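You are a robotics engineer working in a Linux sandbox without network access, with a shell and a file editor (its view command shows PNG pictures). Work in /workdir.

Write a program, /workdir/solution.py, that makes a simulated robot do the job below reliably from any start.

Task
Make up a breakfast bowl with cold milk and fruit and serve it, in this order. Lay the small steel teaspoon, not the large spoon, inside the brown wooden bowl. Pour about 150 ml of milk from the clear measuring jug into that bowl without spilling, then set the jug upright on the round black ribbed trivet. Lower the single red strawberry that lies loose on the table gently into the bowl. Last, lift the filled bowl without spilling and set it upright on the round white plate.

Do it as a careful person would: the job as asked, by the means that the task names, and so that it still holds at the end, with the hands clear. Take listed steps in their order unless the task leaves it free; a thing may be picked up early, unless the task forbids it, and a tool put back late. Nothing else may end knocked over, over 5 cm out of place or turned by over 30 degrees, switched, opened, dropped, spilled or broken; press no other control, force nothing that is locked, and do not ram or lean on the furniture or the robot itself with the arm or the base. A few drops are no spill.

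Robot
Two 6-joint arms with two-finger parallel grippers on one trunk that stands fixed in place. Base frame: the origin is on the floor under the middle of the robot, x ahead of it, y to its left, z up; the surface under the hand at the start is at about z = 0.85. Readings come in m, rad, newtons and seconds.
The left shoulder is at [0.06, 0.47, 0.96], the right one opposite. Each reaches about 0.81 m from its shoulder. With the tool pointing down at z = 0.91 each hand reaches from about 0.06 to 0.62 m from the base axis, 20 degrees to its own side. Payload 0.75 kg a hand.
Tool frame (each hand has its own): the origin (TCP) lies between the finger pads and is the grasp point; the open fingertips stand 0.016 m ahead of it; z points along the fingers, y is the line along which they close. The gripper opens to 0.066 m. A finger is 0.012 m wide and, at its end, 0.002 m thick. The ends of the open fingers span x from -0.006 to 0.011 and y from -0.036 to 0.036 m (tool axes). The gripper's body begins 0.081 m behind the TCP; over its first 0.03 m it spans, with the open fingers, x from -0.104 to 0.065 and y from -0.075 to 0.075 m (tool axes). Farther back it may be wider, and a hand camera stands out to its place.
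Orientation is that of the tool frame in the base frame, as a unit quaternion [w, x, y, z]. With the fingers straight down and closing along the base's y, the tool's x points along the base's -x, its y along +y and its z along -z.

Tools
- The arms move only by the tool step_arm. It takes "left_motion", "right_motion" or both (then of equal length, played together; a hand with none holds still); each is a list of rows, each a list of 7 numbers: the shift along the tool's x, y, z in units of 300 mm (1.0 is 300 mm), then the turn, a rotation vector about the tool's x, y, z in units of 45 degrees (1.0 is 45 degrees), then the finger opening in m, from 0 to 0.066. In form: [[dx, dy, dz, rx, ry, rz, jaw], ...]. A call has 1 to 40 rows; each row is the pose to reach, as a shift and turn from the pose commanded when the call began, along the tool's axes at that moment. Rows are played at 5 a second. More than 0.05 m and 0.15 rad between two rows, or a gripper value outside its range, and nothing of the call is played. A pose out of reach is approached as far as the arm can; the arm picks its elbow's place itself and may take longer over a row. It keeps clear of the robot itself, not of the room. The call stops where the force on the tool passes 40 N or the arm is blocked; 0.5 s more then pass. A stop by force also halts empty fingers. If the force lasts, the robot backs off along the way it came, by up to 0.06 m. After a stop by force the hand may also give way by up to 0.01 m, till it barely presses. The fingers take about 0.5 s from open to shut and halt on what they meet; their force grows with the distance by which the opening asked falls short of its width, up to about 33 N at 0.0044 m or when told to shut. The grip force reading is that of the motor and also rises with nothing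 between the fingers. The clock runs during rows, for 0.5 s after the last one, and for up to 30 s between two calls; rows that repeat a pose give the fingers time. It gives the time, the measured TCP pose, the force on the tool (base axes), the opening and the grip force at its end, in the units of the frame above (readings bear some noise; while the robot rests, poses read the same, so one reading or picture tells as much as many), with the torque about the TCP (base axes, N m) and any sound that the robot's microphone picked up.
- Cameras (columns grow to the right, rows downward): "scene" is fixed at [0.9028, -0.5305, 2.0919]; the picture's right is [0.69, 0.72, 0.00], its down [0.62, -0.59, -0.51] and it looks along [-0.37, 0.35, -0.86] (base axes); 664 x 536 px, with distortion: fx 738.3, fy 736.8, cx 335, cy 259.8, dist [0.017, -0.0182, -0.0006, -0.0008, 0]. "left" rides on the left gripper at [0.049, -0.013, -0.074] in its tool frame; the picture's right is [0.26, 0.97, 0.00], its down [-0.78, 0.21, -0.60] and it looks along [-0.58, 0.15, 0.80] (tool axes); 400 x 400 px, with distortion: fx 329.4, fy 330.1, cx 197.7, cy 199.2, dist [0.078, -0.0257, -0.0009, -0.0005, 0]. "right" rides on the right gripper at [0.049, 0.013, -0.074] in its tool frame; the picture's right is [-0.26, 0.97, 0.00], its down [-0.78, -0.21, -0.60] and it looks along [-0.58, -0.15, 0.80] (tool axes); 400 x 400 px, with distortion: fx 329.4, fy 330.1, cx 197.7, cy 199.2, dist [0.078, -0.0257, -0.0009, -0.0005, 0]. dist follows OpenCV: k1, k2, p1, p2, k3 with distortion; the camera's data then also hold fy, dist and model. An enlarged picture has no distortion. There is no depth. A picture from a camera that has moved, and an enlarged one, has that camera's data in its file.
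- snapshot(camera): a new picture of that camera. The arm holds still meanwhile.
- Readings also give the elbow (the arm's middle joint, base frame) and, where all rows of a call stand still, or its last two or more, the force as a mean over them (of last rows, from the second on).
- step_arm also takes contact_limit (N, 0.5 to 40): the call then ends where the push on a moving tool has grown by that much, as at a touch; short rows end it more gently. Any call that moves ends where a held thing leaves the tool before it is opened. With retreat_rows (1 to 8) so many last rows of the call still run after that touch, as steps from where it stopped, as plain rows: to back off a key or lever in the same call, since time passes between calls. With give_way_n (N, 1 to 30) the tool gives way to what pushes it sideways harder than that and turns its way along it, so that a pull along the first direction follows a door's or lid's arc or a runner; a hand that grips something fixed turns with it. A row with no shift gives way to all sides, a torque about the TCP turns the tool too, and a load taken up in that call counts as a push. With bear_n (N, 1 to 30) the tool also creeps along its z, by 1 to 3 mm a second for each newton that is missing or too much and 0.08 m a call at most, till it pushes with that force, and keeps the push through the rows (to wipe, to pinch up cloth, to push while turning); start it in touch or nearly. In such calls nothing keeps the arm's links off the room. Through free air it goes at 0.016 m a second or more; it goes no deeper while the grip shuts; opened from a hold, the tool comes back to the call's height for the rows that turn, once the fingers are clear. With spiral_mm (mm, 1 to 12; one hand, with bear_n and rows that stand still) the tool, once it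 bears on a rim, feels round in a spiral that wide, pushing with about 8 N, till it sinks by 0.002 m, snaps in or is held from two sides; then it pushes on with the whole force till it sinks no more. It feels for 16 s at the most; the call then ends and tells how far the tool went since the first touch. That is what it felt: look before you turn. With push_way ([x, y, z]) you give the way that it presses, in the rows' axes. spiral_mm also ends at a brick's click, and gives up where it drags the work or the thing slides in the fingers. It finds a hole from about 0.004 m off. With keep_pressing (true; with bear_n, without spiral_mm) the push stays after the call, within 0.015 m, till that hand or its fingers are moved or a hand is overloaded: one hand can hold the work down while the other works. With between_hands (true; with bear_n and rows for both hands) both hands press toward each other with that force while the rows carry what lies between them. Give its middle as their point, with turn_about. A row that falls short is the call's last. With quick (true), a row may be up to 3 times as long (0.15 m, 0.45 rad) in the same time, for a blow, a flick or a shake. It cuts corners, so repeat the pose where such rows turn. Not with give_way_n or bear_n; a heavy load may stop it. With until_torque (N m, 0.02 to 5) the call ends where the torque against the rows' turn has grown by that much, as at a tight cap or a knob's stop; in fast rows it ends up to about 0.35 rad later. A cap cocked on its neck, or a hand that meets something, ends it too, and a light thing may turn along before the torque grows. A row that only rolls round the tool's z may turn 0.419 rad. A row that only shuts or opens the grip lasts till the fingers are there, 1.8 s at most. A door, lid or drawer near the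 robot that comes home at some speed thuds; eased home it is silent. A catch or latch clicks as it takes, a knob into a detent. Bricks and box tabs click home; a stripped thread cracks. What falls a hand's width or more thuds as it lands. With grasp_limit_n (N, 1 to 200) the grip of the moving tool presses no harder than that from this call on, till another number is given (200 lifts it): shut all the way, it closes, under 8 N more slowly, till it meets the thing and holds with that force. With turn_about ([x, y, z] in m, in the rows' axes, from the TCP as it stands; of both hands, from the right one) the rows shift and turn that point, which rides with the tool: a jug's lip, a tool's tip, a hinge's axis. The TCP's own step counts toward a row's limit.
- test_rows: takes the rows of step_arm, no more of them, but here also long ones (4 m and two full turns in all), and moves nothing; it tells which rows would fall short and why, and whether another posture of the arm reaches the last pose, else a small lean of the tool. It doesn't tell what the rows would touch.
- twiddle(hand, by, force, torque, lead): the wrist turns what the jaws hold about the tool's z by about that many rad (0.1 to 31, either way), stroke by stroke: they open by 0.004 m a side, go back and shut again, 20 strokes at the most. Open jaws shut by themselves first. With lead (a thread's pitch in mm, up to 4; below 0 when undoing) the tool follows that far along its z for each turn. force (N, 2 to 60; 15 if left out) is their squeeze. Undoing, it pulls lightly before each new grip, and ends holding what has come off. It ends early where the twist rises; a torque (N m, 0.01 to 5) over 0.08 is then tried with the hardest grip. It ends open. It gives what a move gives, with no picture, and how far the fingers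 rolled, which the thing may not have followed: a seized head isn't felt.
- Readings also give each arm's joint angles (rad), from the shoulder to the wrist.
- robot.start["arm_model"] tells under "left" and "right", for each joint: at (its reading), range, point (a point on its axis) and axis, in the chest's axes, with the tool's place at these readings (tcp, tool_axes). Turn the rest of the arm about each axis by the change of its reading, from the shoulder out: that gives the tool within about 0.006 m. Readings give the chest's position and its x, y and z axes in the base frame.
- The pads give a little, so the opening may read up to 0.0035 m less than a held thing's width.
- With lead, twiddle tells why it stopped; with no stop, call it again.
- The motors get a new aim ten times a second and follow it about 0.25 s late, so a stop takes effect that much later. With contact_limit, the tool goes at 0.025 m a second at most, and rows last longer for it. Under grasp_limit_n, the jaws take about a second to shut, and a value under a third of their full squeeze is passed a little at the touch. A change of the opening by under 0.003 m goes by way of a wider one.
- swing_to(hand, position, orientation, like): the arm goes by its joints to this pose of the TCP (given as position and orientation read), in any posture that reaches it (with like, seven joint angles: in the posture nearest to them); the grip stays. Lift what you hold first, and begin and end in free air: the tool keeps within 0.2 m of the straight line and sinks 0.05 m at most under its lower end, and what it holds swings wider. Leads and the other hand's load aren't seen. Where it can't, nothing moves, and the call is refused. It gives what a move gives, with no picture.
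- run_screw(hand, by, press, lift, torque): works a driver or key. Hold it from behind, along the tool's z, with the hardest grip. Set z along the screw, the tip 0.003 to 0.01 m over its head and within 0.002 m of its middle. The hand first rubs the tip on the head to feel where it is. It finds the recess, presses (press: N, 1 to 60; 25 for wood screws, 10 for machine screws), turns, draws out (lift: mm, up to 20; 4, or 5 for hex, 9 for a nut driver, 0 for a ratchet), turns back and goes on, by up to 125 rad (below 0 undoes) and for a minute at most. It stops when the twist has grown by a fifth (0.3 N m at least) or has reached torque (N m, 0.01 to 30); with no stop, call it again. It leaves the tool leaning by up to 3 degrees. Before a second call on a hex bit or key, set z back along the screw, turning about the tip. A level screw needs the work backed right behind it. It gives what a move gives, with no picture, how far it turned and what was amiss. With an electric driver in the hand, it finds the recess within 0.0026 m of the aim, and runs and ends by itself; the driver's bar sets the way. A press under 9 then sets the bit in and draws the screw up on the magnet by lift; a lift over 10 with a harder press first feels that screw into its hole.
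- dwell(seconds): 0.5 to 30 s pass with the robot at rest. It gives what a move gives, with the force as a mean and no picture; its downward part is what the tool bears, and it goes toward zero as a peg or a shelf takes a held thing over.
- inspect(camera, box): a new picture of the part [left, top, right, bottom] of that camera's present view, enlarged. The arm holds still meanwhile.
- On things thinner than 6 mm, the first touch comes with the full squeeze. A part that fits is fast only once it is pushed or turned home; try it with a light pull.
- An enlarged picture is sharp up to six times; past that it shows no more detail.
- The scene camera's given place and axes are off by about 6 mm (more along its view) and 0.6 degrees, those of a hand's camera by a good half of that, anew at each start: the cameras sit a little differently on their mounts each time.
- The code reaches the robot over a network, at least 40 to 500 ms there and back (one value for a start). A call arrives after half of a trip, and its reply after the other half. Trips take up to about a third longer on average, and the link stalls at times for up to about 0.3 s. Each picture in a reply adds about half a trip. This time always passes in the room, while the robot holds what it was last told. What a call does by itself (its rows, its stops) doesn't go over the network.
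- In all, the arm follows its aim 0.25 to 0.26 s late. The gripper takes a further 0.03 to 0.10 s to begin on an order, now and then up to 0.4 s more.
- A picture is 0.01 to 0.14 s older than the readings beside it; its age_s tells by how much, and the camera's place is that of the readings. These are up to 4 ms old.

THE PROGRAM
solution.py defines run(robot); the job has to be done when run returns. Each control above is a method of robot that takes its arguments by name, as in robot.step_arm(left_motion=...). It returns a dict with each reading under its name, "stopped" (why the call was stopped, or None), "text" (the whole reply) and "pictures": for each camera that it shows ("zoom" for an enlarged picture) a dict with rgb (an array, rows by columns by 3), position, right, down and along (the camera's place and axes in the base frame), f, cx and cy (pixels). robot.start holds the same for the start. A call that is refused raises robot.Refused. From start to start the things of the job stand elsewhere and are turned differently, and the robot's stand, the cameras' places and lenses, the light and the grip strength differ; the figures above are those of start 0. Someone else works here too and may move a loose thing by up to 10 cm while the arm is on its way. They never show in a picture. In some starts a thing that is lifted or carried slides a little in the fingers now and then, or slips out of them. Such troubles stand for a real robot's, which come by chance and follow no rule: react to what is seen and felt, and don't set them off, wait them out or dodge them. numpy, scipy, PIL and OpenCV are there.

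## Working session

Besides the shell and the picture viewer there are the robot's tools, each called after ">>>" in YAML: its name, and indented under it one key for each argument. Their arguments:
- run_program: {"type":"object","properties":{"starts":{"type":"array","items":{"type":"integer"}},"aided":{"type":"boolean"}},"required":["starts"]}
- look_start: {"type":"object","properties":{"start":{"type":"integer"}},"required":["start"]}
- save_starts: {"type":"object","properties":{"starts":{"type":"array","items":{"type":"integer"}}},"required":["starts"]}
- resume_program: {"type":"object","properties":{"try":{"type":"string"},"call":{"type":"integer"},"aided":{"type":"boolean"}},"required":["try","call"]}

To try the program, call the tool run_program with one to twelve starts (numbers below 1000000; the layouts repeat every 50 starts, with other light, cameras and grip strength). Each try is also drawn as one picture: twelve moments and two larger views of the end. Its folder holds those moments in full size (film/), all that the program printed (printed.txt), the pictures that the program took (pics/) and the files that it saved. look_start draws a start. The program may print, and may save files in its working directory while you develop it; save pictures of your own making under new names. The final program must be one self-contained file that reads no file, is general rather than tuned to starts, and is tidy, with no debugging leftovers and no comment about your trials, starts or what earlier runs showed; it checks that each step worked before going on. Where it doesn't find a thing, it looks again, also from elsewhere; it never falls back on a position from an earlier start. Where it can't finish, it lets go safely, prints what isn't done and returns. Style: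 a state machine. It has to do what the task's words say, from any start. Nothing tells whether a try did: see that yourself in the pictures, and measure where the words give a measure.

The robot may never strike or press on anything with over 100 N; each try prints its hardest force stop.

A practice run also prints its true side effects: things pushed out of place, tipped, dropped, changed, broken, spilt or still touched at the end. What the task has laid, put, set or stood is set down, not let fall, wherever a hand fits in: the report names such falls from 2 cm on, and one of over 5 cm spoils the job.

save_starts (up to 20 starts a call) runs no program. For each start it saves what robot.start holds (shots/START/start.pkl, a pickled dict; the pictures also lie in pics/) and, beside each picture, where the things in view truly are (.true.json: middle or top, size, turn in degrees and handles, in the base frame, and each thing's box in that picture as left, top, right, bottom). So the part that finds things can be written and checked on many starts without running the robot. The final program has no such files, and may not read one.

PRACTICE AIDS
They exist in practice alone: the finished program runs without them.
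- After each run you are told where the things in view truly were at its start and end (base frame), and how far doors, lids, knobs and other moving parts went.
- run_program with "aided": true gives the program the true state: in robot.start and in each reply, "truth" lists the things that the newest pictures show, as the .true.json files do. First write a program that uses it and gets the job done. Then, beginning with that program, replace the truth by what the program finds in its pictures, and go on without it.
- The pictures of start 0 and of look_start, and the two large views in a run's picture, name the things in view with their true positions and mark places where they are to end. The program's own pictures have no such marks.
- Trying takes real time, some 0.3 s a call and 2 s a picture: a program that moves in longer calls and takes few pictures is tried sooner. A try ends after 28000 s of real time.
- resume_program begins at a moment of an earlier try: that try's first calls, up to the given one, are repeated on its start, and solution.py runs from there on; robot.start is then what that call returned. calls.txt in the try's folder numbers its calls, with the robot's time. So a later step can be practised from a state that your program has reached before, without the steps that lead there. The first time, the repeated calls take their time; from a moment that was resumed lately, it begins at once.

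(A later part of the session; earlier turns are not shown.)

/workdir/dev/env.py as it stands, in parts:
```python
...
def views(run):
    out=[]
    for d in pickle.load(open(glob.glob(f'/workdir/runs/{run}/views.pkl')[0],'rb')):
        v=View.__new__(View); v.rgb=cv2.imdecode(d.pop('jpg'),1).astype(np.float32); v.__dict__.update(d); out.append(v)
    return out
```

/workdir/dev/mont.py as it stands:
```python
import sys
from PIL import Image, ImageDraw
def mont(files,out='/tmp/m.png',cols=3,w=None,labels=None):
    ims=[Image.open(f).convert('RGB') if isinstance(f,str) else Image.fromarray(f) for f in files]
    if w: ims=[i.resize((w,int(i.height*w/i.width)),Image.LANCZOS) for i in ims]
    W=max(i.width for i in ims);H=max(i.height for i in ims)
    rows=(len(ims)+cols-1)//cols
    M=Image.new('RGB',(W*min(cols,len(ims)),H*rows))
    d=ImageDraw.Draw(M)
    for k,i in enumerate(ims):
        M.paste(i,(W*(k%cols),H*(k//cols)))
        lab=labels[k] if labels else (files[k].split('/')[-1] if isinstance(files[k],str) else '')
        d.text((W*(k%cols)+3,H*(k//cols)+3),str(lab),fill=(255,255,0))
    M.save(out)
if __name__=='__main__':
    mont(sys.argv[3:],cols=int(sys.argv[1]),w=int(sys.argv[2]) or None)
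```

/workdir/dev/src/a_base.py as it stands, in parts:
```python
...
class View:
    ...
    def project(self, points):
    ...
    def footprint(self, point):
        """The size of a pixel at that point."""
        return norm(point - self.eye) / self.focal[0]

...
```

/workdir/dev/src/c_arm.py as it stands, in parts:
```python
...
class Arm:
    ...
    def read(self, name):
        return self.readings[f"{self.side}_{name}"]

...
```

```bash
cd /workdir && cat dev/env.py dev/show.py dev/t_plan.py; ls runs | tail -20; cat runs/011_start5/log.txt | cut -c1-170 | grep -v ' look ' | head -150
```

```text
import sys,pickle,time,json,glob; sys.path.insert(0,'/workdir/dev')
for _f in sorted(glob.glob('/workdir/dev/src/*.py')): exec(compile(open(_f).read(),_f,'exec'))
from mont import mont
from lib0 import shot,truth
S12=[0,1,2,3,5,6,7,10,15,29,31,36]
exec(open('/workdir/dev/fixtable.py').readline())
def zooms(s,fix=True):
    d=pickle.load(open(f'/workdir/runs/006_start{s}/zooms.pkl','rb')); sc=View(d['start']['pictures']['scene'])
    cam=nudge(sc.pose,np.array(FIX[float(sc.eye[0])])) if fix else sc.pose
    return sc.placed(cam),{k:View(v).placed(cam) for k,v in d['zoom'].items()}
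def tframe(t,z=TABLE):
    F=shift(np.r_[t['centre'][:2],z])@turn(Z,rad(t['yaw']))
    return F@shift(X,-.0145) if t['name']=='measuring jug' else F
def draw(v,curves,S=1,crop=None,r=1):
    im=cv2.resize(v.rgb.astype(np.uint8),None,fx=S,fy=S,interpolation=cv2.INTER_CUBIC); U=[]
    for P,col in curves:
        uv=(v.project(np.reshape(P,(-1,3)))+.5)*S-.5; U.append(uv)
        for u in uv: cv2.circle(im,tuple(int(x) for x in np.clip(np.round(u),-9999,9999)),r,col,-1)
    if crop is not None:
        U=np.concatenate(U); c=(U.min(0)+U.max(0))/2; h=int((U.max(0)-U.min(0)).max()/2+crop); h=min(h,600)
        im=cv2.getRectSubPix(im,(2*h,2*h),(float(c[0]),float(c[1])))
    return im
def LOG(*a): print(*a)
def views(run):
    out=[]
    for d in pickle.load(open(glob.glob(f'/workdir/runs/{run}/views.pkl')[0],'rb')):
        v=View.__new__(View); v.rgb=cv2.imdecode(d.pop('jpg'),1).astype(np.float32); v.__dict__.update(d); out.append(v)
    return out
import sys,pickle,glob,cv2; sys.path.insert(0,'/workdir/dev')
from mont import mont
ims=[];lab=[]
for a in sys.argv[3:]:
    run,idx=a.split(':'); D=pickle.load(open(glob.glob(f'/workdir/runs/{run}/views.pkl')[0],'rb'))
    for i in eval('['+idx+']'): ims.append(cv2.imdecode(D[i]['jpg'],1)); lab.append(f'{run} #{i}')
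mont(ims,cols=int(sys.argv[1]),w=int(sys.argv[2]),labels=lab)
exec(open('/workdir/dev/env.py').read())
class Fake: pass
def world(s):
    r=Fake(); r.start=shot(s); st=dict(r.start); T=truth(s)
    arms=[Arm(r,k,st) for k in ('left','right')]
    for a in arms: st[a.side+'_joint angles']=a.kin.reading(a.parked)
    K={'teaspoon':Teaspoon,'wooden bowl':Bowl,'measuring jug':Jug,'trivet':Trivet,'strawberry':Strawberry,'side plate':Plate}
    th=[]
    for n,k in K.items(): t=k(); t.frame=tframe(T[n]); th.append(t)
    return arms,th,Planner(arms,th)
if __name__=='__main__':
  for s in eval(sys.argv[1]):
    arms,(sp,bo,ju,tr,sb,pl),P=world(s); out=[]
    def go(thing,stages):
        t0=time.time(); c,arm,G,q=P.take(thing,stages)
        if arm is None: out.append(f'{thing.name} NONE'); return
        q=arm.solve(shift(Z,LIFT)@thing.frame@G,np.sign(q[4])); start=shift(Z,LIFT)@thing.frame; b=int(np.sign(q[4])); t1=time.time()-t0; h=[]
        for st,su in stages:
            e,fr,way,q=P.deliver(arm,thing,G,q,start,st,su); start=fr[0]; h.append(int(1000*((arm.kin.forward(way)@inverse(G))[:,2,3].max()-TABLE)))
        out.append('%s %s%d c%.1f lean%d h%s %.0fs'%(thing.name[:3],arm.side[0],b,c,np.degrees(np.arccos(-G[2,2]))+.1,h,t1)); thing.frame=fr[-1]; thing.support=su
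    REST=shift((-.072,0,.066))@turn(Y,rad(27))@shift((.05,0,-.002))
    go(sp,[(descents(combine(shift(bo.place),ALL_ROUND,REST,turn(X,rad([0,-15,15]))),.08),bo)])
    go(ju,[(combine(shift(bo.place),ALL_ROUND)[:,None]@tipped(np.arange(0,80,13)),None),(descents(combine(shift(tr.place+tr.TOP*Z),ALL_ROUND),.03),tr)])
    side=combine(shift(bo.place+.016*Z),turn(Z,bearing(sp.frame[:3,0])),shift([(-.003,.028,0),(-.003,-.028,0)]))
    go(sb,[(descents(combine(side,shift(Z,.015),ALL_ROUND[::2],turn(X,rad([0,-15,15,-30,30])),shift((-.005,0,-.015))),.08),bo)])
    go(bo,[(descents(combine(shift(pl.place+pl.TOP*Z),ALL_ROUND),.035),pl)])
    print(s,' | '.join(out),flush=True)
006_start0
006_start1
006_start10
006_start15
006_start2
006_start29
006_start3
006_start31
006_start36
006_start5
006_start6
006_start7
007_start1
007_start10
007_start5
008_start13
009_start1
010_start31
011_start2
011_start5
== SURVEY 0.0 cpu 0.4957
== TAKE_SPOON 10.3 cpu 2.7417
   fit wooden bowl scene 0.6036 [0.517 0.021 0.85 ] [-0.7 -1.0 0.0 | 0.0 0.0 0.0] #6 true-est [-22 -15 1] yaw 2 tilt 0/0.0
   fit plate scene 0.4441 [ 0.486 -0.229  0.85 ] [-2.2 1.4 0.0 | 0.0 0.0 0.0] #7 true-est [-16 -18 0] yaw 150 tilt 0/0.0
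   fit trivet scene 0.583 [0.692 0.298 0.85 ] [-0.1 0.0 0.0 | 0.0 0.0 0.0] #8
   fit jug scene 0.5495 [0.4   0.325 0.85 ] [2.0 2.7 0.0 | 0.0 0.0 -9.0] #9 true-est [-27 -12 -0] yaw 1 tilt 0/0.0
   fit strawberry scene 0.4943 [ 0.317 -0.233  0.85 ] [2.7 -2.7 0.0 | 0.0 0.0 112.5] #10 true-est [-23 -24 0] yaw -0 tilt 21/0.0
   fit teaspoon scene 0.6524 [0.371 0.007 0.85 ] [71.8 -34.4 0.0 | 0.0 0.0 116.9] #11 true-est [-26 -13 0] yaw 0 tilt 0/0.0
   plan 0.318 left lean 15.0 cam up -0.2588 [-1.034  0.54   1.208  0.021  1.154  0.09 ]
   fit teaspoon hand 0.4812 [0.373 0.014 0.85 ] [1.4 7.4 0.0 | 0.0 0.0 -4.9] #12 true-est [-28 -20 0] yaw 5 tilt 0/0.0
   fit teaspoon scene 0.5799 [0.372 0.007 0.85 ] [0.4 0.0 0.0 | 0.0 0.0 0.0] #13 true-est [-27 -13 0] yaw 0 tilt 0/0.0
   at grasp [0.3 -1.0 0.3 | 0.1 -0.2 0.3] #15 true-est [-86 25 0] yaw 5 tilt 13/0.0
   width 0.0 18.5
TROUBLE the fingers did not close on the teaspoon
== TAKE_SPOON 52.7 cpu 7.0346
   fit wooden bowl scene 0.6156 [0.517 0.021 0.85 ] [0.0 0.0 0.0 | 0.0 0.0 0.0] #16 true-est [-22 -15 1] yaw 2 tilt 0/0.0
   fit teaspoon scene 0.4239 [0.328 0.06  0.85 ] [-43.5 52.5 0.0 | -0.0 -0.0 -165.5] #17 true-est [-42 -28 0] yaw 171 tilt 13/0.0
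   fit teaspoon scene 0.5983 [0.312 0.046 0.85 ] [72.5 -32.6 0.0 | 0.0 0.0 124.2] #18 true-est [-26 -14 0] yaw -2 tilt 13/0.0
   plan 0.3339 left lean 15.0 cam up -0.2588 [-1.119  0.328  1.553  0.094  1.03  -0.15 ]
   fit teaspoon hand 0.4783 [0.315 0.053 0.85 ] [2.8 6.5 0.0 | 0.0 0.0 -5.1] #19 true-est [-29 -21 0] yaw 3 tilt 13/0.0
   fit teaspoon scene 0.5233 [0.32  0.048 0.85 ] [7.6 2.1 0.0 | 0.0 0.0 -7.0] #20 true-est [-34 -16 0] yaw 5 tilt 13/0.0
   at grasp [-1.0 -0.7 -2.2 | 0.2 -0.1 -0.0] #22 true-est [-34 -16 0] yaw 5 tilt 13/0.0
   width 0.0057 24.1
   lifted #24 true-est [-28 -14 1] yaw 0 tilt 3/0.5 0.0057
== LAY_SPOON 84.3 cpu 10.6136
   fit wooden bowl scene 0.6086 [0.517 0.021 0.85 ] [0.0 0.0 0.0 | 0.0 0.0 0.0] #25 true-est [-22 -15 1] yaw 2 tilt 0/0.0
   carry 0.3583
STOP stopped in row 9 (left hand): the held thing left the tool; the commanded pose is now the measured one [] [10.8, -18.5, 1.6]
TROUBLE the teaspoon slipped out of the fingers
== LAY_SPOON 88.7 cpu 11.4265
== TAKE_SPOON 88.7 cpu 11.4266
   fit wooden bowl scene 0.6058 [0.517 0.021 0.85 ] [0.0 0.0 0.0 | 0.0 0.0 0.0] #26 true-est [-22 -15 1] yaw 2 tilt 0/0.0
   fit teaspoon scene 0.4481 [0.337 0.024 0.85 ] [17.2 -24.2 0.0 | 0.0 0.0 -6.0] #27 true-est [-33 -26 0] yaw 8 tilt 0/0.0
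   fit teaspoon scene 0.6399 [0.332 0.012 0.85 ] [72.7 -34.0 0.0 | 0.0 0.0 118.6] #28 true-est [-28 -14 0] yaw 0 tilt 0/0.0
   plan 0.3269 left lean 15.0 cam up -0.2588 [-1.108  0.46   1.34   0.067  1.112 -0.032]
   fit teaspoon hand 0.32 [0.344 0.005 0.85 ] [12.7 -7.5 0.0 | 0.0 0.0 15.8] #29 true-est [-40 -7 0] yaw -15 tilt 0/0.0
   fit teaspoon scene 0.6631 [0.331 0.012 0.85 ] [-0.4 0.4 0.0 | 0.0 0.0 0.0] #30 true-est [-27 -14 0] yaw 0 tilt 0/0.0
   at grasp [1.1 -0.2 -0.7 | -0.4 -0.3 -0.0] #32 true-est [-27 -14 0] yaw 0 tilt 0/0.0
   width 0.0057 23.9
   lifted #34 true-est [-26 -14 1] yaw 0 tilt 1/0.3 0.0057
== LAY_SPOON 124.9 cpu 14.9546
   fit wooden bowl scene 0.6184 [0.517 0.021 0.85 ] [0.0 0.0 0.0 | 0.0 0.0 0.0] #35 true-est [-22 -15 1] yaw 2 tilt 0/0.0
   carry 0.371
   fit wooden bowl hand 0.1541 [0.512 0.023 0.85 ] [-5.7 1.9 0.0 | 0.0 0.0 0.0] #36 true-est [-17 -17 1] yaw 2 tilt 0/0.0
   fit wooden bowl scene 0.5528 [0.517 0.021 0.85 ] [-0.3 0.0 0.0 | 0.0 0.0 0.0] #37 true-est [-22 -15 1] yaw 2 tilt 0/0.0
   brought #38 true-est [-22 -12 -1] yaw 1 tilt 28/27.7 0.0057
   opened [-1.9 1.3 -2.1 | 0.5 0.9 0.1] #39 true-est [-23 -13 -4] yaw 0 tilt 31/27.3
== TAKE_JUG 150.1 cpu 16.211
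   fit wooden bowl scene 0.6143 [0.517 0.021 0.85 ] [0.3 0.0 0.0 | 0.0 0.0 0.0] #41 true-est [-22 -15 1] yaw 2 tilt 0/0.0
   fit trivet scene 0.574 [0.691 0.298 0.85 ] [-0.7 0.3 0.0 | 0.0 0.0 0.0] #42 true-est [-21 -10 0] yaw 154 tilt 0/0.0
   fit jug scene 0.5443 [0.4   0.325 0.85 ] [0.0 0.0 0.0 | 0.0 0.0 -1.5] #43 true-est [-27 -12 -0] yaw 3 tilt 0/0.0
   plan 0.6984 left lean 52.0 cam up -0.788 [ 0.051  0.368  1.533 -0.825  1.564  1.988]
   fit jug hand 0.0281 [0.39  0.292 0.85 ] [-10.0 -32.3 0.0 | 0.0 0.0 0.0] #44 true-est [-17 20 -0] yaw 3 tilt 0/0.0
   fit jug scene 0.5674 [0.4   0.325 0.85 ] [0.0 0.0 0.0 | 0.0 0.0 0.0] #45 true-est [-27 -12 -0] yaw 3 tilt 0/0.0
   at grasp [-0.3 -0.2 -1.0 | -0.1 -0.0 -0.1] #47 true-est [-26 -14 -0] yaw 1 tilt 0/0.0
   width 0.0099 23.9
   lifted #49 true-est [-24 -19 -8] yaw 1 tilt 4/0.2 0.0097
== POUR 180.3 cpu 20.0904
   fit wooden bowl scene 0.6137 [0.517 0.021 0.85 ] [0.0 0.0 0.0 | 0.0 0.0 0.0] #50 true-est [-22 -15 1] yaw 2 tilt 0/0.0
   carry 0.2608
   fit wooden bowl hand 0.0 [ 0.482 -0.014  0.85 ] [-35.2 -35.2 0.0 | 0.0 0.0 0.0] #51 true-est [13 20 1] yaw 2 tilt 0/0.0
   fit wooden bowl scene 0.5974 [0.517 0.021 0.85 ] [0.0 0.0 0.0 | 0.0 0.0 0.0] #52 true-est [-22 -15 1] yaw 2 tilt 0/0.0
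   brought #53 true-est [-12 -14 -10] yaw 1 tilt 6/1.3 0.0099
      milk 0.5336 0.0654 0.0222
      milk 0.5113 0.1009 0.0102
   pour 51.5 51.5818 ml 0 t 204.4 #56 true-est [-8 -10 -2] yaw 2 tilt 55/51.6
      milk 0.535 0.0633 0.0208
      milk 0.5372 0.0949 0.0102
   pour 53.0 53.0622 ml 0 t 206.6 #58 true-est [-8 -11 -1] yaw 2 tilt 56/53.1
      milk 0.5225 0.0644 0.0218
      milk 0.5361 0.0943 0.0102
   pour 54.5 54.3247 ml 0 t 208.9 #60 true-est [-8 -11 -1] yaw 2 tilt 58/54.3
      milk 0.5054 0.0603 0.0114
      milk 0.5361 0.093 0.0104
   pour 56.0 56.0664 ml 0 t 211.1 #62 true-est [-8 -11 -0] yaw 2 tilt 59/56.1
      milk 0.5098 0.0564 0.0092
      milk 0.5549 0.0951 0.0102
   pour 57.5 57.501 ml 0 t 213.2 #64 true-est [-8 -10 -1] yaw 2 tilt 61/57.5
      milk 0.5093 0.0925 0.0202
      milk 0.5359 0.1008 0.0104
   pour 59.0 58.9895 ml 0 t 215.4 #66 true-est [-7 -10 0] yaw 2 tilt 62/59.0
      milk 0.4838 0.3468 0.0108
      milk 0.536 0.5611 0.011
   pour 60.5 60.4642 ml 11.7076 t 217.6 #68 true-est [-8 -11 -0] yaw 2 tilt 63/60.5
      milk 0.4966 0.4069 0.0144
      milk 0.5237 0.6548 0.0134
   pour 61.961 61.8911 ml 27.5787 t 219.5 #70 true-est [-7 -11 -0] yaw 2 tilt 65/61.9
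      milk 0.5008 0.413 0.0172
      milk 0.5131 0.6753 0.0172
   pour 63.369 63.8368 ml 48.27 t 221.5 #72 true-est [-8 -11 0] yaw 2 tilt 67/63.8
      milk 0.5054 0.4458 0.02
      milk 0.519 0.6775 0.0198
   pour 64.7081 64.8046 ml 65.9894 t 223.4 #74 true-est [-8 -10 1] yaw 2 tilt 68/64.8
      milk 0.492 0.4718 0.0212
      milk 0.5179 0.6389 0.0214
   pour 65.9882 66.2939 ml 78.9115 t 225.4 #76 true-est [-7 -11 1] yaw 3 tilt 69/66.3
      milk 0.4993 0.3968 0.0234
      milk 0.5278 0.5595 0.0232
   pour 67.2251 67.104 ml 96.2739 t 227.3 #78 true-est [-7 -10 1] yaw 3 tilt 70/67.1
      milk 0.5069 0.3303 0.024
      milk 0.53 0.5871 0.025
   pour 68.3176 68.2653 ml 109.0677 t 229.2 #80 true-est [-7 -11 2] yaw 3 tilt 71/68.3
      milk 0.5055 0.4107 0.026
      milk 0.5325 0.5964 0.026
   pour 69.1907 69.6457 ml 122.3799 t 231.3 #82 true-est [-8 -10 2] yaw 3 tilt 73/69.6
      milk 0.4931 0.3311 0.0268
      milk 0.54 0.5173 0.0274
   pour 69.8356 70.0541 ml 130.2292 t 233.3 #84 true-est [-8 -10 2] yaw 3 tilt 73/70.1
      milk 0.5014 0.357 0.0278
      milk 0.5392 0.4584 0.0284
   pour 70.4356 70.4811 ml 140.2755 t 235.4 #86 true-est [-8 -10 2] yaw 3 tilt 73/70.5
      milk 0.5185 0.3909 0.0284
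      milk 0.5342 0.5119 0.029
   pour 71.0356 71.3206 ml 146.4402 t 237.4 #88 true-est [-8 -11 1] yaw 3 tilt 74/71.3
      milk 0.552 0.6209 0.0304
      milk 0.5397 0.6916 0.0302
   settled 167.7146
== STAND_JUG 255.3 cpu 32.2294
   fit trivet scene 0.4863 [0.693 0.298 0.85 ] [1.3 -0.7 0.0 | 0.0 0.0 0.0] #91 true-est [-23 -10 0] yaw 154 tilt 0/0.0
   carry 0.0517
   left look: no match
   fit trivet hand 0.0 [0.657 0.262 0.85 ] [-35.2 -35.2 0.0 | 0.0 0.0 0.0] #92 true-est [13 26 0] yaw 154 tilt 0/0.0
   fit trivet scene 0.5754 [0.692 0.298 0.85 ] [-0.7 0.3 0.0 | 0.0 0.0 0.0] #93 true-est [-22 -10 0] yaw 154 tilt 0/0.0
   brought #94 true-est [-10 -11 -9] yaw 3 tilt 4/0.1 0.0094
      down [1.0 -0.9 11.3 | -0.9 0.1 0.5] 0.0004 [-1.0, 1.8, 5.4]
      down [1.7 0.0 9.2 | -0.4 -0.2 0.6] 0.0013 [12.2, 0.5, 6.4]
      down [0.4 0.1 6.6 | -0.5 0.0 0.4] 0.0017 [7.9, 0.4, 6.0]
      down [0.5 0.3 5.9 | -0.3 -0.4 -0.0] 0.004 [11.7, 1.5, 9.3]
      down [0.8 0.6 5.7 | -0.1 -0.5 0.1] 0.0068 [0.4, 1.5, 7.3]
      down [0.8 0.5 5.8 | 0.0 -0.5 0.1] 0.0099 [-0.9, 3.2, 8.3]
   down #95 true-est [-12 -13 -5] yaw 2 tilt 0/0.5
   opened [-1.5 -2.3 -11.9 | 1.0 0.9 -0.7] #96 true-est [-13 -13 -1] yaw 2 tilt 0/0.0
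   fit jug scene 0.8313 [0.701 0.296 0.868] [7.2 -2.6 0.0 | 0.0 0.0 3.6] #97 true-est [-19 -11 -1] yaw -2 tilt 0/0.0
== TAKE_BERRY 290.1 cpu 33.7783
   fit wooden bowl scene 0.6064 [0.517 0.021 0.85 ] [0.0 0.0 0.0 | 0.0 0.0 0.0] #98 true-est [-22 -15 1] yaw 2 tilt 0/0.0
   fit strawberry scene 0.4885 [ 0.317 -0.232  0.85 ] [0.0 0.3 0.0 | 0.0 0.0 0.0] #99 true-est [-23 -25 0] yaw -0 tilt 21/0.0
   plan 3.2522 right lean 18.0 cam up -0.309 [ 0.532 -0.091  2.103  0.33   1.09  -1.642]
   fit strawberry hand 0.3703 [ 0.316 -0.233  0.85 ] [-0.7 -0.7 0.0 | 0.0 0.0 0.0] #100 true-est [-22 -24 0] yaw -0 tilt 21/0.0
   right look: no match
   at grasp [0.4 0.2 0.9 | -0.1 0.5 -0.1] #102 true-est [-22 -24 0] yaw -0 tilt 21/0.0
   width 0.0308 5.1
   right look: no match
   lifted #104 true-est [-22 -24 0] yaw -2 tilt 20/0.9 0.0308
== LOWER_BERRY 320.7 cpu 37.4689
   fit wooden bowl scene 0.6035 [0.517 0.021 0.85 ] [0.0 0.0 0.0 | 0.0 0.0 0.0] #105 true-est [-22 -15 1] yaw 2 tilt 0/0.0
   carry 2.9473
   fit wooden bowl hand 0.2536 [0.51 0.02 0.85] [-7.7 -0.7 0.0 | 0.0 0.0 0.0] #106 true-est [-15 -14 1] yaw 2 tilt 0/0.0
   fit wooden bowl scene 0.5703 [0.517 0.021 0.85 ] [0.0 0.0 0.0 | 0.0 0.0 0.0] #107 true-est [-22 -15 1] yaw 2 tilt 0/0.0
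   brought #108 true-est [-21 -15 -0] yaw -2 tilt 22/0.5 0.0308
   opened [0.5 0.2 1.1 | 0.2 -0.2 -0.1] #109 true-est [-19 -15 -7] yaw -2 tilt 0/0.4
```

View /workdir/runs/011_start5/film.png

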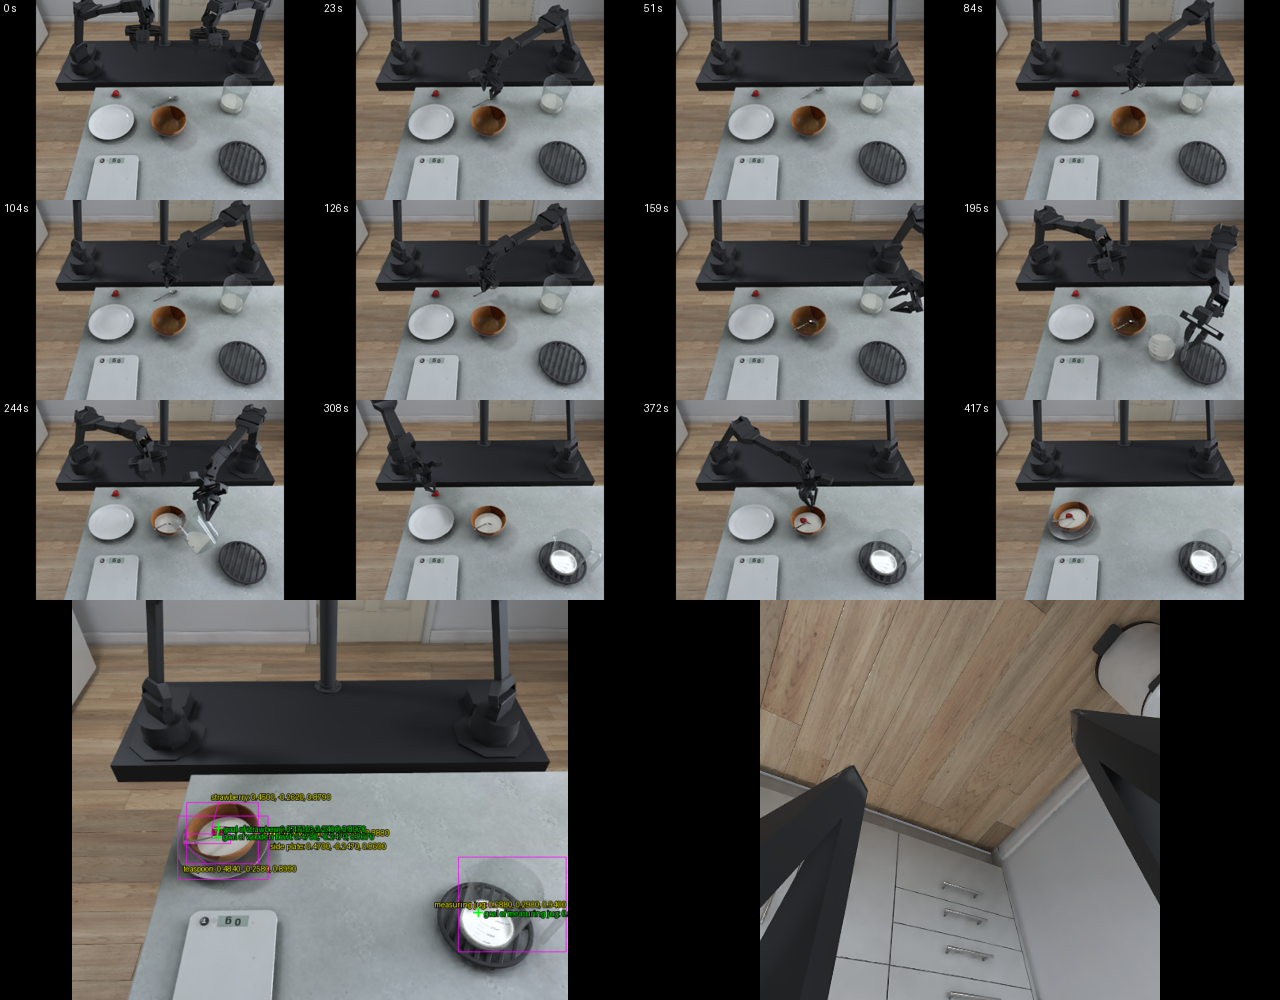

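View /workdir/start0/pics/000_scene.png

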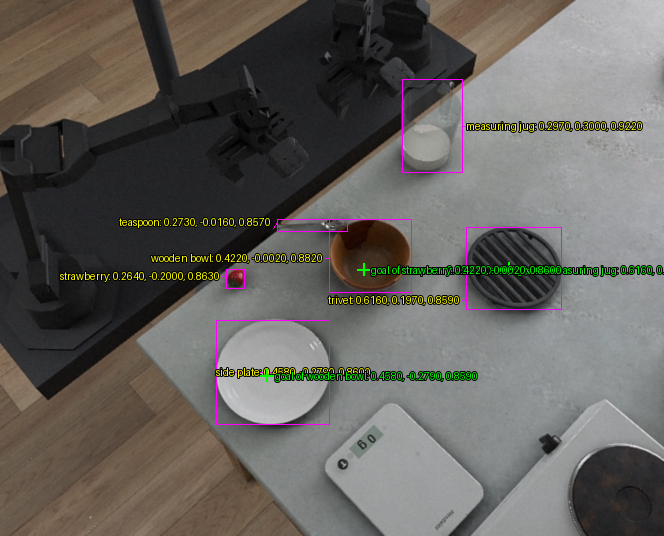

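```bash
cd /workdir && cat runs/011_start5/log.txt | cut -c1-170 | grep -v ' look ' | tail -n +151; python3 dev/show.py 4 400 011_start5:38,39,49,53,87,88,89,90,95,97,108,109
```

```text
== TAKE_BOWL 351.9 cpu 38.7363
   fit wooden bowl scene 0.6114 [0.515 0.019 0.85 ] [-2.0 -1.7 0.0 | 0.0 0.0 0.0] #111 true-est [-22 -15 1] yaw 2 tilt 0/0.0
   fit plate scene 0.4386 [ 0.486 -0.228  0.85 ] [-0.2 0.7 0.0 | 0.0 0.0 0.0] #112 true-est [-16 -19 0] yaw 150 tilt 0/0.0
   plan 0.2838 right lean 22.0768 cam up -0.3011 [ 1.018  0.617  0.988 -0.178  1.158 -0.259]
   fit wooden bowl hand 0.2598 [0.514 0.016 0.85 ] [-1.4 -3.6 0.0 | 0.0 0.0 0.0] #113 true-est [-21 -12 1] yaw 2 tilt 0/0.0
   fit wooden bowl scene 0.6143 [0.515 0.019 0.85 ] [0.0 0.0 0.0 | 0.0 0.0 0.0] #114 true-est [-22 -15 1] yaw 2 tilt 0/0.0
   at grasp [-0.4 -0.2 -0.0 | 0.1 -0.3 0.1] #116 true-est [-22 -15 1] yaw 2 tilt 0/0.0
   width 0.0053 24.1
   lifted #118 true-est [-23 -10 -6] yaw 5 tilt 5/0.5 0.0053
== SERVE 381.0 cpu 42.4685
   fit plate scene 0.4416 [ 0.486 -0.228  0.85 ] [0.6 -0.6 0.0 | 0.0 0.0 0.0] #119 true-est [-16 -19 0] yaw 150 tilt 0/0.0
   carry 0.221
   fit plate hand 0.153 [ 0.486 -0.23   0.85 ] [-0.4 -1.7 0.0 | 0.0 0.0 0.0] #120 true-est [-16 -17 0] yaw 150 tilt 0/0.0
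   fit plate scene 0.5367 [ 0.487 -0.228  0.85 ] [0.7 0.4 0.0 | 0.0 0.0 0.0] #121 true-est [-17 -19 0] yaw 150 tilt 0/0.0
   brought #122 true-est [-20 -14 -6] yaw 5 tilt 5/0.9 0.0053
      down [0.8 -0.5 9.1 | 0.0 0.1 -0.3] 0 [-3.0, -3.8, -0.8]
      down [0.1 -1.1 5.0 | -0.3 0.0 -0.3] 0 [1.7, 2.3, 6.0]
      down [0.8 -0.3 2.9 | -0.0 -0.5 -0.3] 0.0009 [1.0, 1.0, 6.7]
      down [0.6 0.8 -0.9 | 0.2 -0.1 0.3] 0.0 [-4.4, 0.1, 7.2]
      down [1.3 1.4 -2.0 | 0.3 -0.3 0.3] 0.0019 [-1.0, 0.4, 10.0]
      down [1.4 1.4 -3.5 | 0.3 -0.6 0.2] 0.0034 [0.8, 1.7, 12.9]
      down [1.1 1.5 -4.0 | 0.5 -0.6 0.2] 0.0059 [0.6, 6.4, 14.9]
      down [0.4 1.4 -4.8 | 0.4 -0.5 0.4] 0.0081 [-6.0, -0.4, 13.1]
   down #123 true-est [-18 -14 2] yaw 7 tilt 1/0.6
   opened [1.0 -0.0 1.0 | -0.0 -0.3 0.1] #124 true-est [-17 -14 -2] yaw 7 tilt 0/0.0
   fit wooden bowl scene 0.4674 [ 0.495 -0.22   0.859] [6.6 6.0 0.0 | 0.0 0.0 0.0] #125 true-est [-24 -20 -2] yaw 7 tilt 0/0.0
== CLEAR 416.2 cpu 43.9818
```

View /tmp/m.png

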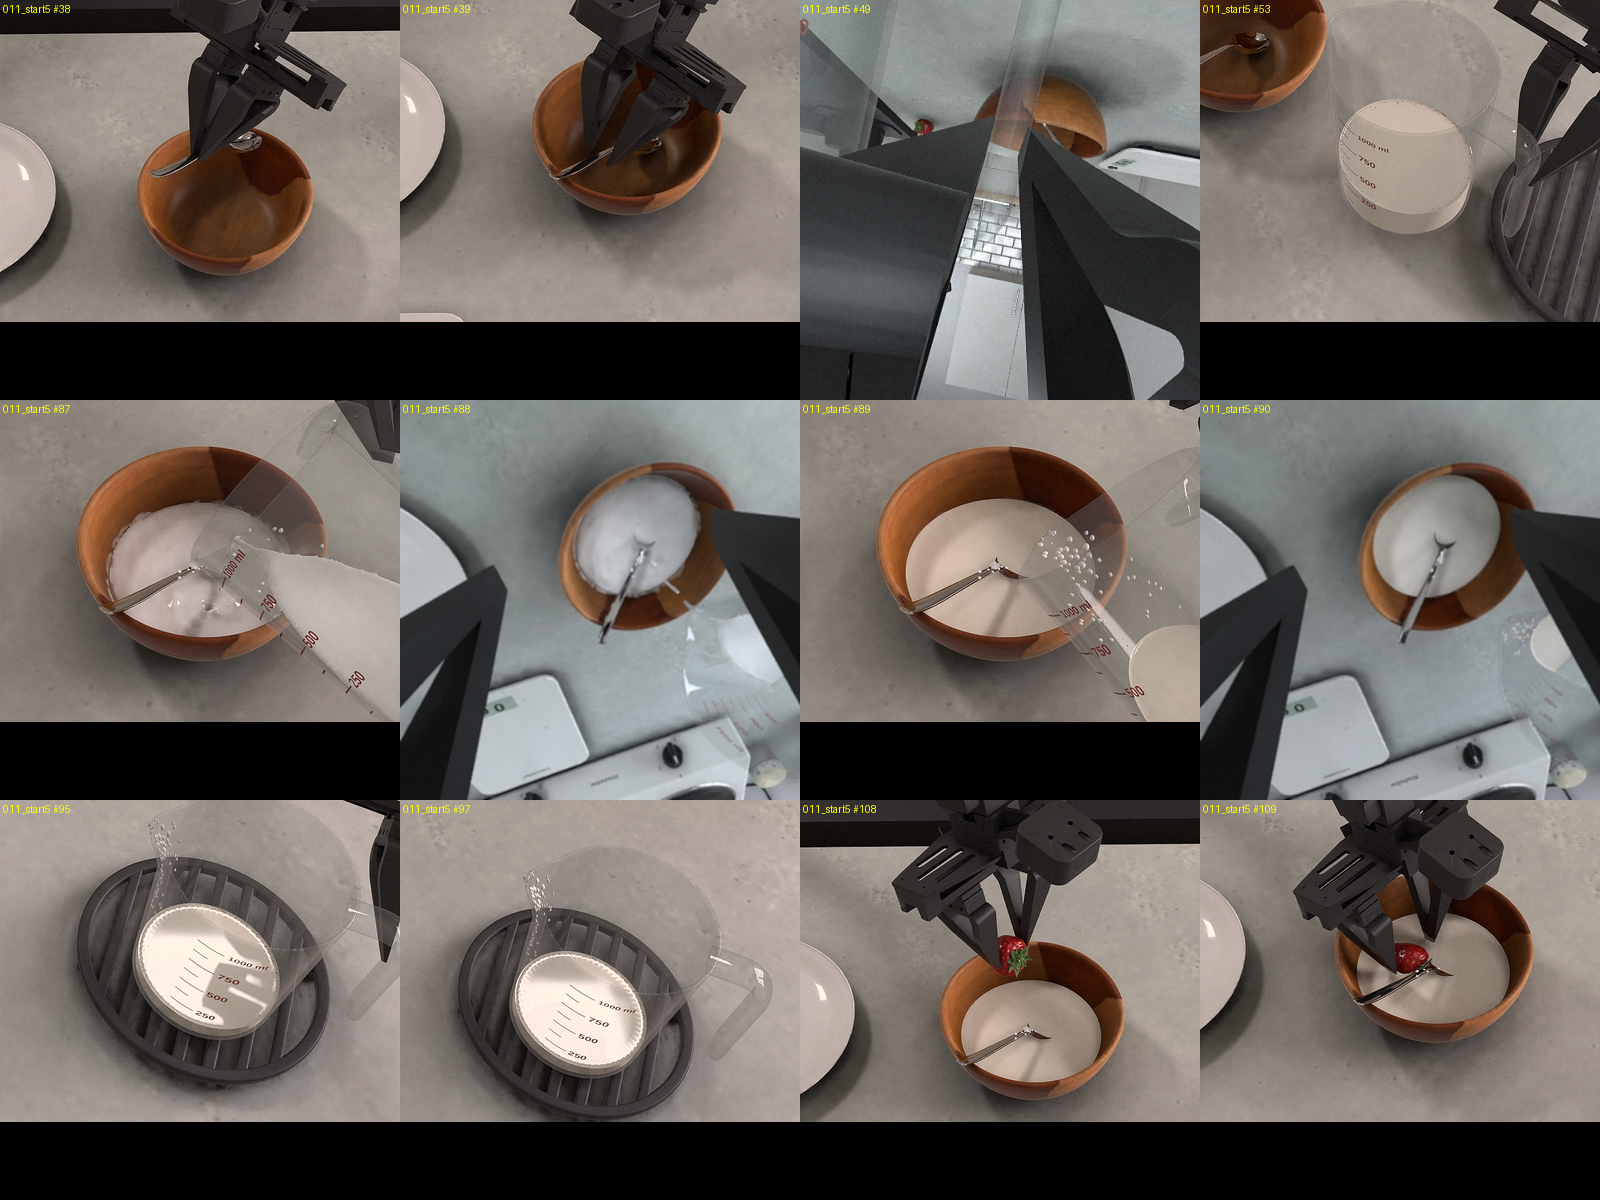

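```bash
cd /workdir && cat dev/t_find.py; cat runs/011_start2/log.txt | grep -v ' look ' | cut -c1-170 | sed -n '8,60p'; cat > /tmp/a.py <<'E'
exec(open('/workdir/dev/env.py').read())
V=views('011_start5')
ims=[]
for i,P,l in ((43,(0.4,0.325,.85),.0383),(97,(.701,.296,.868),.016)):
    v=V[i]; print(v.rgb.shape, v.eye, v.footprint(np.array(P)))
    c=v.project(np.array(P)+.02*Z); im=cv2.getRectSubPix(v.rgb.astype(np.uint8),(300,300),tuple(map(float,c))); ims.append(cv2.resize(im,None,fx=3,fy=3,interpolation=cv2.INTER_CUBIC))
mont(ims,cols=2,w=900)
E
python3 /tmp/a.py
```

```text
exec(open('/workdir/dev/env.py').read())
K={'teaspoon':Teaspoon,'wooden bowl':Bowl,'measuring jug':Jug,'trivet':Trivet,'strawberry':Strawberry,'side plate':Plate}
names=[n for n in K if len(sys.argv)<3 or sys.argv[2] in n]
if sys.argv[1]=='fit':
  ZZ={s:zooms(s) for s in S12}
  for n in names:
    out=[];t0=time.time()
    for s in S12:
        sc,Zs=ZZ[s]; F=tframe(truth(s)[n]); th=K[n]()
        G,q=th.fit(Zs[n],nudge(F,np.array([.005,-.004,0,0,0,.06]))); e=gap(F,G); e[:3]=e[:3]@F[:3,:3]
        bad=max(th.fit(Zs[n],nudge(F,np.r_[.06*heading(a),0,0,.06]))[1] for a in np.arange(4)*1.57+.4)
        out.append('%d: %.1f %.1f %.0f q%.2f/%.2f'%(s,e[0]*1e3,e[1]*1e3,np.degrees(e[5]),q,bad))
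    print(n,'%.2fs'%((time.time()-t0)/60),' | '.join(out))
else:
  for n in names:
    out=[];t0=time.time()
    for s in range(50):
        v=View(shot(s)['pictures']['scene']); F=tframe(truth(s)[n]); C=K[n]().candidates(v)
        ok=[i for i,c in enumerate(C) if apart(*[apply(x,getattr(K[n],'SCOOP',0*X)) for x in (c,F)])<.045]
        if not ok or ok[0]: out.append((s,ok))
    print(n,'%.2fs'%((time.time()-t0)/50),out)
   fit teaspoon scene 0.3158 [ 0.222 -0.002  0.85 ] [97.7 -6.3 0.0 | 0.0 0.0 152.3] #11 true-est [59 -37 0] yaw -44 tilt 0/0.0
   fit teaspoon scene 0.6156 [ 0.276 -0.026  0.85 ] [60.1 -25.4 0.0 | 0.0 0.0 109.2] #12 true-est [5 -13 0] yaw -1 tilt 0/0.0
   plan 0.3193 left lean 15.0 cam up -0.2588 [-1.15   0.511  1.261 -0.061  1.082  0.017]
   fit teaspoon hand 0.468 [ 0.278 -0.032  0.85 ] [1.9 -5.6 0.0 | 0.0 0.0 -2.3] #13 true-est [3 -7 0] yaw 1 tilt 0/0.0
   fit teaspoon scene 0.5836 [ 0.276 -0.026  0.85 ] [0.0 -0.4 0.0 | 0.0 0.0 0.0] #14 true-est [5 -13 0] yaw -1 tilt 0/0.0
TROUBLE the arm is held up
== TAKE_SPOON 49.9 cpu 7.4525
   fit wooden bowl scene 0.7689 [ 0.442 -0.029  0.85 ] [-0.3 0.0 0.0 | 0.0 0.0 0.0] #15 true-est [4 -15 1] yaw -82 tilt 0/0.0
   fit teaspoon scene 0.5925 [ 0.275 -0.026  0.85 ] [-0.8 0.5 0.0 | 0.0 0.0 -0.6] #16 true-est [6 -13 0] yaw -1 tilt 0/0.0
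   plan 0.3194 left lean 15.0 cam up -0.2588 [-1.148  0.502  1.283 -0.07   1.068  0.03 ]
   fit teaspoon hand 0.4851 [ 0.276 -0.029  0.85 ] [1.6 -3.1 0.0 | 0.0 0.0 -1.3] #17 true-est [5 -10 0] yaw 1 tilt 0/0.0
   fit teaspoon scene 0.5684 [ 0.275 -0.026  0.85 ] [-0.2 -0.2 0.0 | 0.0 0.0 -0.8] #18 true-est [6 -13 0] yaw 0 tilt 0/0.0
   at grasp [0.4 -0.8 -0.4 | -0.1 -0.2 -0.3] #20 true-est [6 -13 0] yaw 0 tilt 0/0.0
   width 0.0053 32.4
   lifted #22 true-est [6 -13 1] yaw -1 tilt 2/0.4 0.0053
== LAY_SPOON 82.0 cpu 11.0272
   fit wooden bowl scene 0.7672 [ 0.442 -0.029  0.85 ] [0.0 0.0 0.0 | 0.0 0.0 0.0] #23 true-est [4 -15 1] yaw -82 tilt 0/0.0
   carry 0.3045
   fit wooden bowl hand 0.1537 [ 0.438 -0.03   0.85 ] [-3.3 -1.4 0.0 | 0.0 0.0 0.0] #24 true-est [8 -14 1] yaw -82 tilt 0/0.0
   fit wooden bowl scene 0.7291 [ 0.442 -0.029  0.85 ] [0.0 0.0 0.0 | 0.0 0.0 0.0] #25 true-est [4 -15 1] yaw -82 tilt 0/0.0
   brought #26 true-est [5 -13 1] yaw -0 tilt 28/27.4 0.0053
   opened [-1.6 0.5 -1.7 | 0.1 0.6 -0.1] #27 true-est [4 -12 -4] yaw -1 tilt 30/27.2
== TAKE_JUG 110.2 cpu 12.4768
   fit wooden bowl scene 0.7496 [ 0.442 -0.029  0.85 ] [0.0 0.0 0.0 | 0.0 0.0 0.0] #29 true-est [4 -15 1] yaw -82 tilt 0/0.0
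   fit trivet scene 0.7052 [0.585 0.291 0.85 ] [0.0 -0.3 0.0 | 0.0 0.0 0.0] #30 true-est [5 -9 0] yaw -173 tilt 0/0.0
   fit jug scene 0.7733 [0.316 0.191 0.85 ] [0.0 -0.4 0.0 | 0.0 0.0 0.0] #31 true-est [6 -10 -0] yaw 1 tilt 0/0.0
   plan 0.6712 left lean 52.0 cam up -0.788 [-0.199 -0.157  2.238 -1.16   0.8    1.635]
   fit jug hand 0.054 [0.35  0.156 0.85 ] [33.3 -35.2 0.0 | 0.0 0.0 0.0] #32 true-est [-27 25 -0] yaw 1 tilt 0/0.0
   fit jug scene 0.4607 [0.317 0.191 0.85 ] [0.7 -0.4 0.0 | 0.0 0.0 0.7] #33 true-est [6 -10 -0] yaw 0 tilt 0/0.0
   at grasp [0.4 -0.7 -0.7 | 0.0 -0.2 0.1] #35 true-est [7 -11 -0] yaw -2 tilt 0/0.0
   width 0.0097 33.0
   lifted #37 true-est [12 -18 -20] yaw -5 tilt 4/0.4 0.0097
== POUR 140.6 cpu 16.6776
   fit wooden bowl scene 0.7467 [ 0.442 -0.029  0.85 ] [0.3 0.3 0.0 | 0.0 0.0 0.0] #38 true-est [4 -15 1] yaw -82 tilt 0/0.0
   carry 0.1992
STOP stopped in row 12 (left hand): the held thing left the tool; the commanded pose is now the measured one [] [18.3, -8.0, -2.4]
TROUBLE the jug slipped out of the fingers
== POUR 146.3 cpu 17.3645
== TAKE_JUG 146.3 cpu 17.3646
   fit wooden bowl scene 0.542 [ 0.442 -0.029  0.85 ] [-0.3 0.0 0.0 | 0.0 0.0 0.0] #39 true-est [4 -15 1] yaw -82 tilt 0/0.0
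   fit trivet scene 0.6895 [0.585 0.291 0.85 ] [0.0 0.0 0.0 | 0.0 0.0 0.0] #40 true-est [5 -9 0] yaw -173 tilt 0/0.0
   fit jug scene 0.2225 [0.303 0.219 0.85 ] [-14.3 28.9 0.0 | 0.0 0.0 0.0] #41 true-est [103 -63 -0] yaw -16 tilt 0/0.0
   fit jug scene 0.3094 [0.304 0.017 0.85 ] [7.6 0.8 0.0 | 0.0 0.0 0.0] #42 true-est [101 145 -0] yaw 6 tilt 0/0.0
   fit jug scene 0.4946 [0.399 0.172 0.85 ] [0.7 0.0 0.0 | -0.0 -0.0 -97.5] #43 true-est [22 4 -0] yaw 103 tilt 0/0.0
   plan 1.4313 left lean 52.0 cam up -0.788 [-1.258  0.202  1.79   0.985  0.957 -1.74 ]
   fit jug hand 0.2374 [0.396 0.171 0.85 ] [-2.3 -1.4 0.0 | 0.0 0.0 0.0] #44 true-est [24 6 -0] yaw 103 tilt 0/0.0
   fit jug scene 0.7725 [0.398 0.171 0.85 ] [-0.3 -0.7 0.0 | 0.0 0.0 103.5] #45 true-est [6 -11 -0] yaw 0 tilt 0/0.0
TROUBLE the jug is no longer where it was
== TAKE_JUG 178.4 cpu 22.4078
   fit wooden bowl scene 0.7466 [ 0.442 -0.029  0.85 ] [0.3 0.0 0.0 | 0.0 0.0 0.0] #46 true-est [4 -15 1] yaw -82 tilt 0/0.0
   fit trivet scene 0.7034 [0.585 0.291 0.85 ] [0.0 0.0 0.0 | 0.0 0.0 0.0] #47 true-est [5 -9 0] yaw -173 tilt 0/0.0
   fit jug scene 0.7933 [0.398 0.171 0.85 ] [0.0 0.0 0.0 | 0.0 0.0 0.0] #48 true-est [6 -11 -0] yaw 0 tilt 0/0.0
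   plan 0.6556 left lean 52.0 cam up -0.788 [-0.191  0.283  1.672 -1.046  1.07   1.642]
(536, 664, 3) [ 1.09  -0.023  1.664] 0.0005072169308900078
(536, 664, 3) [ 1.09  -0.023  1.664] 0.0005157928926326814
```

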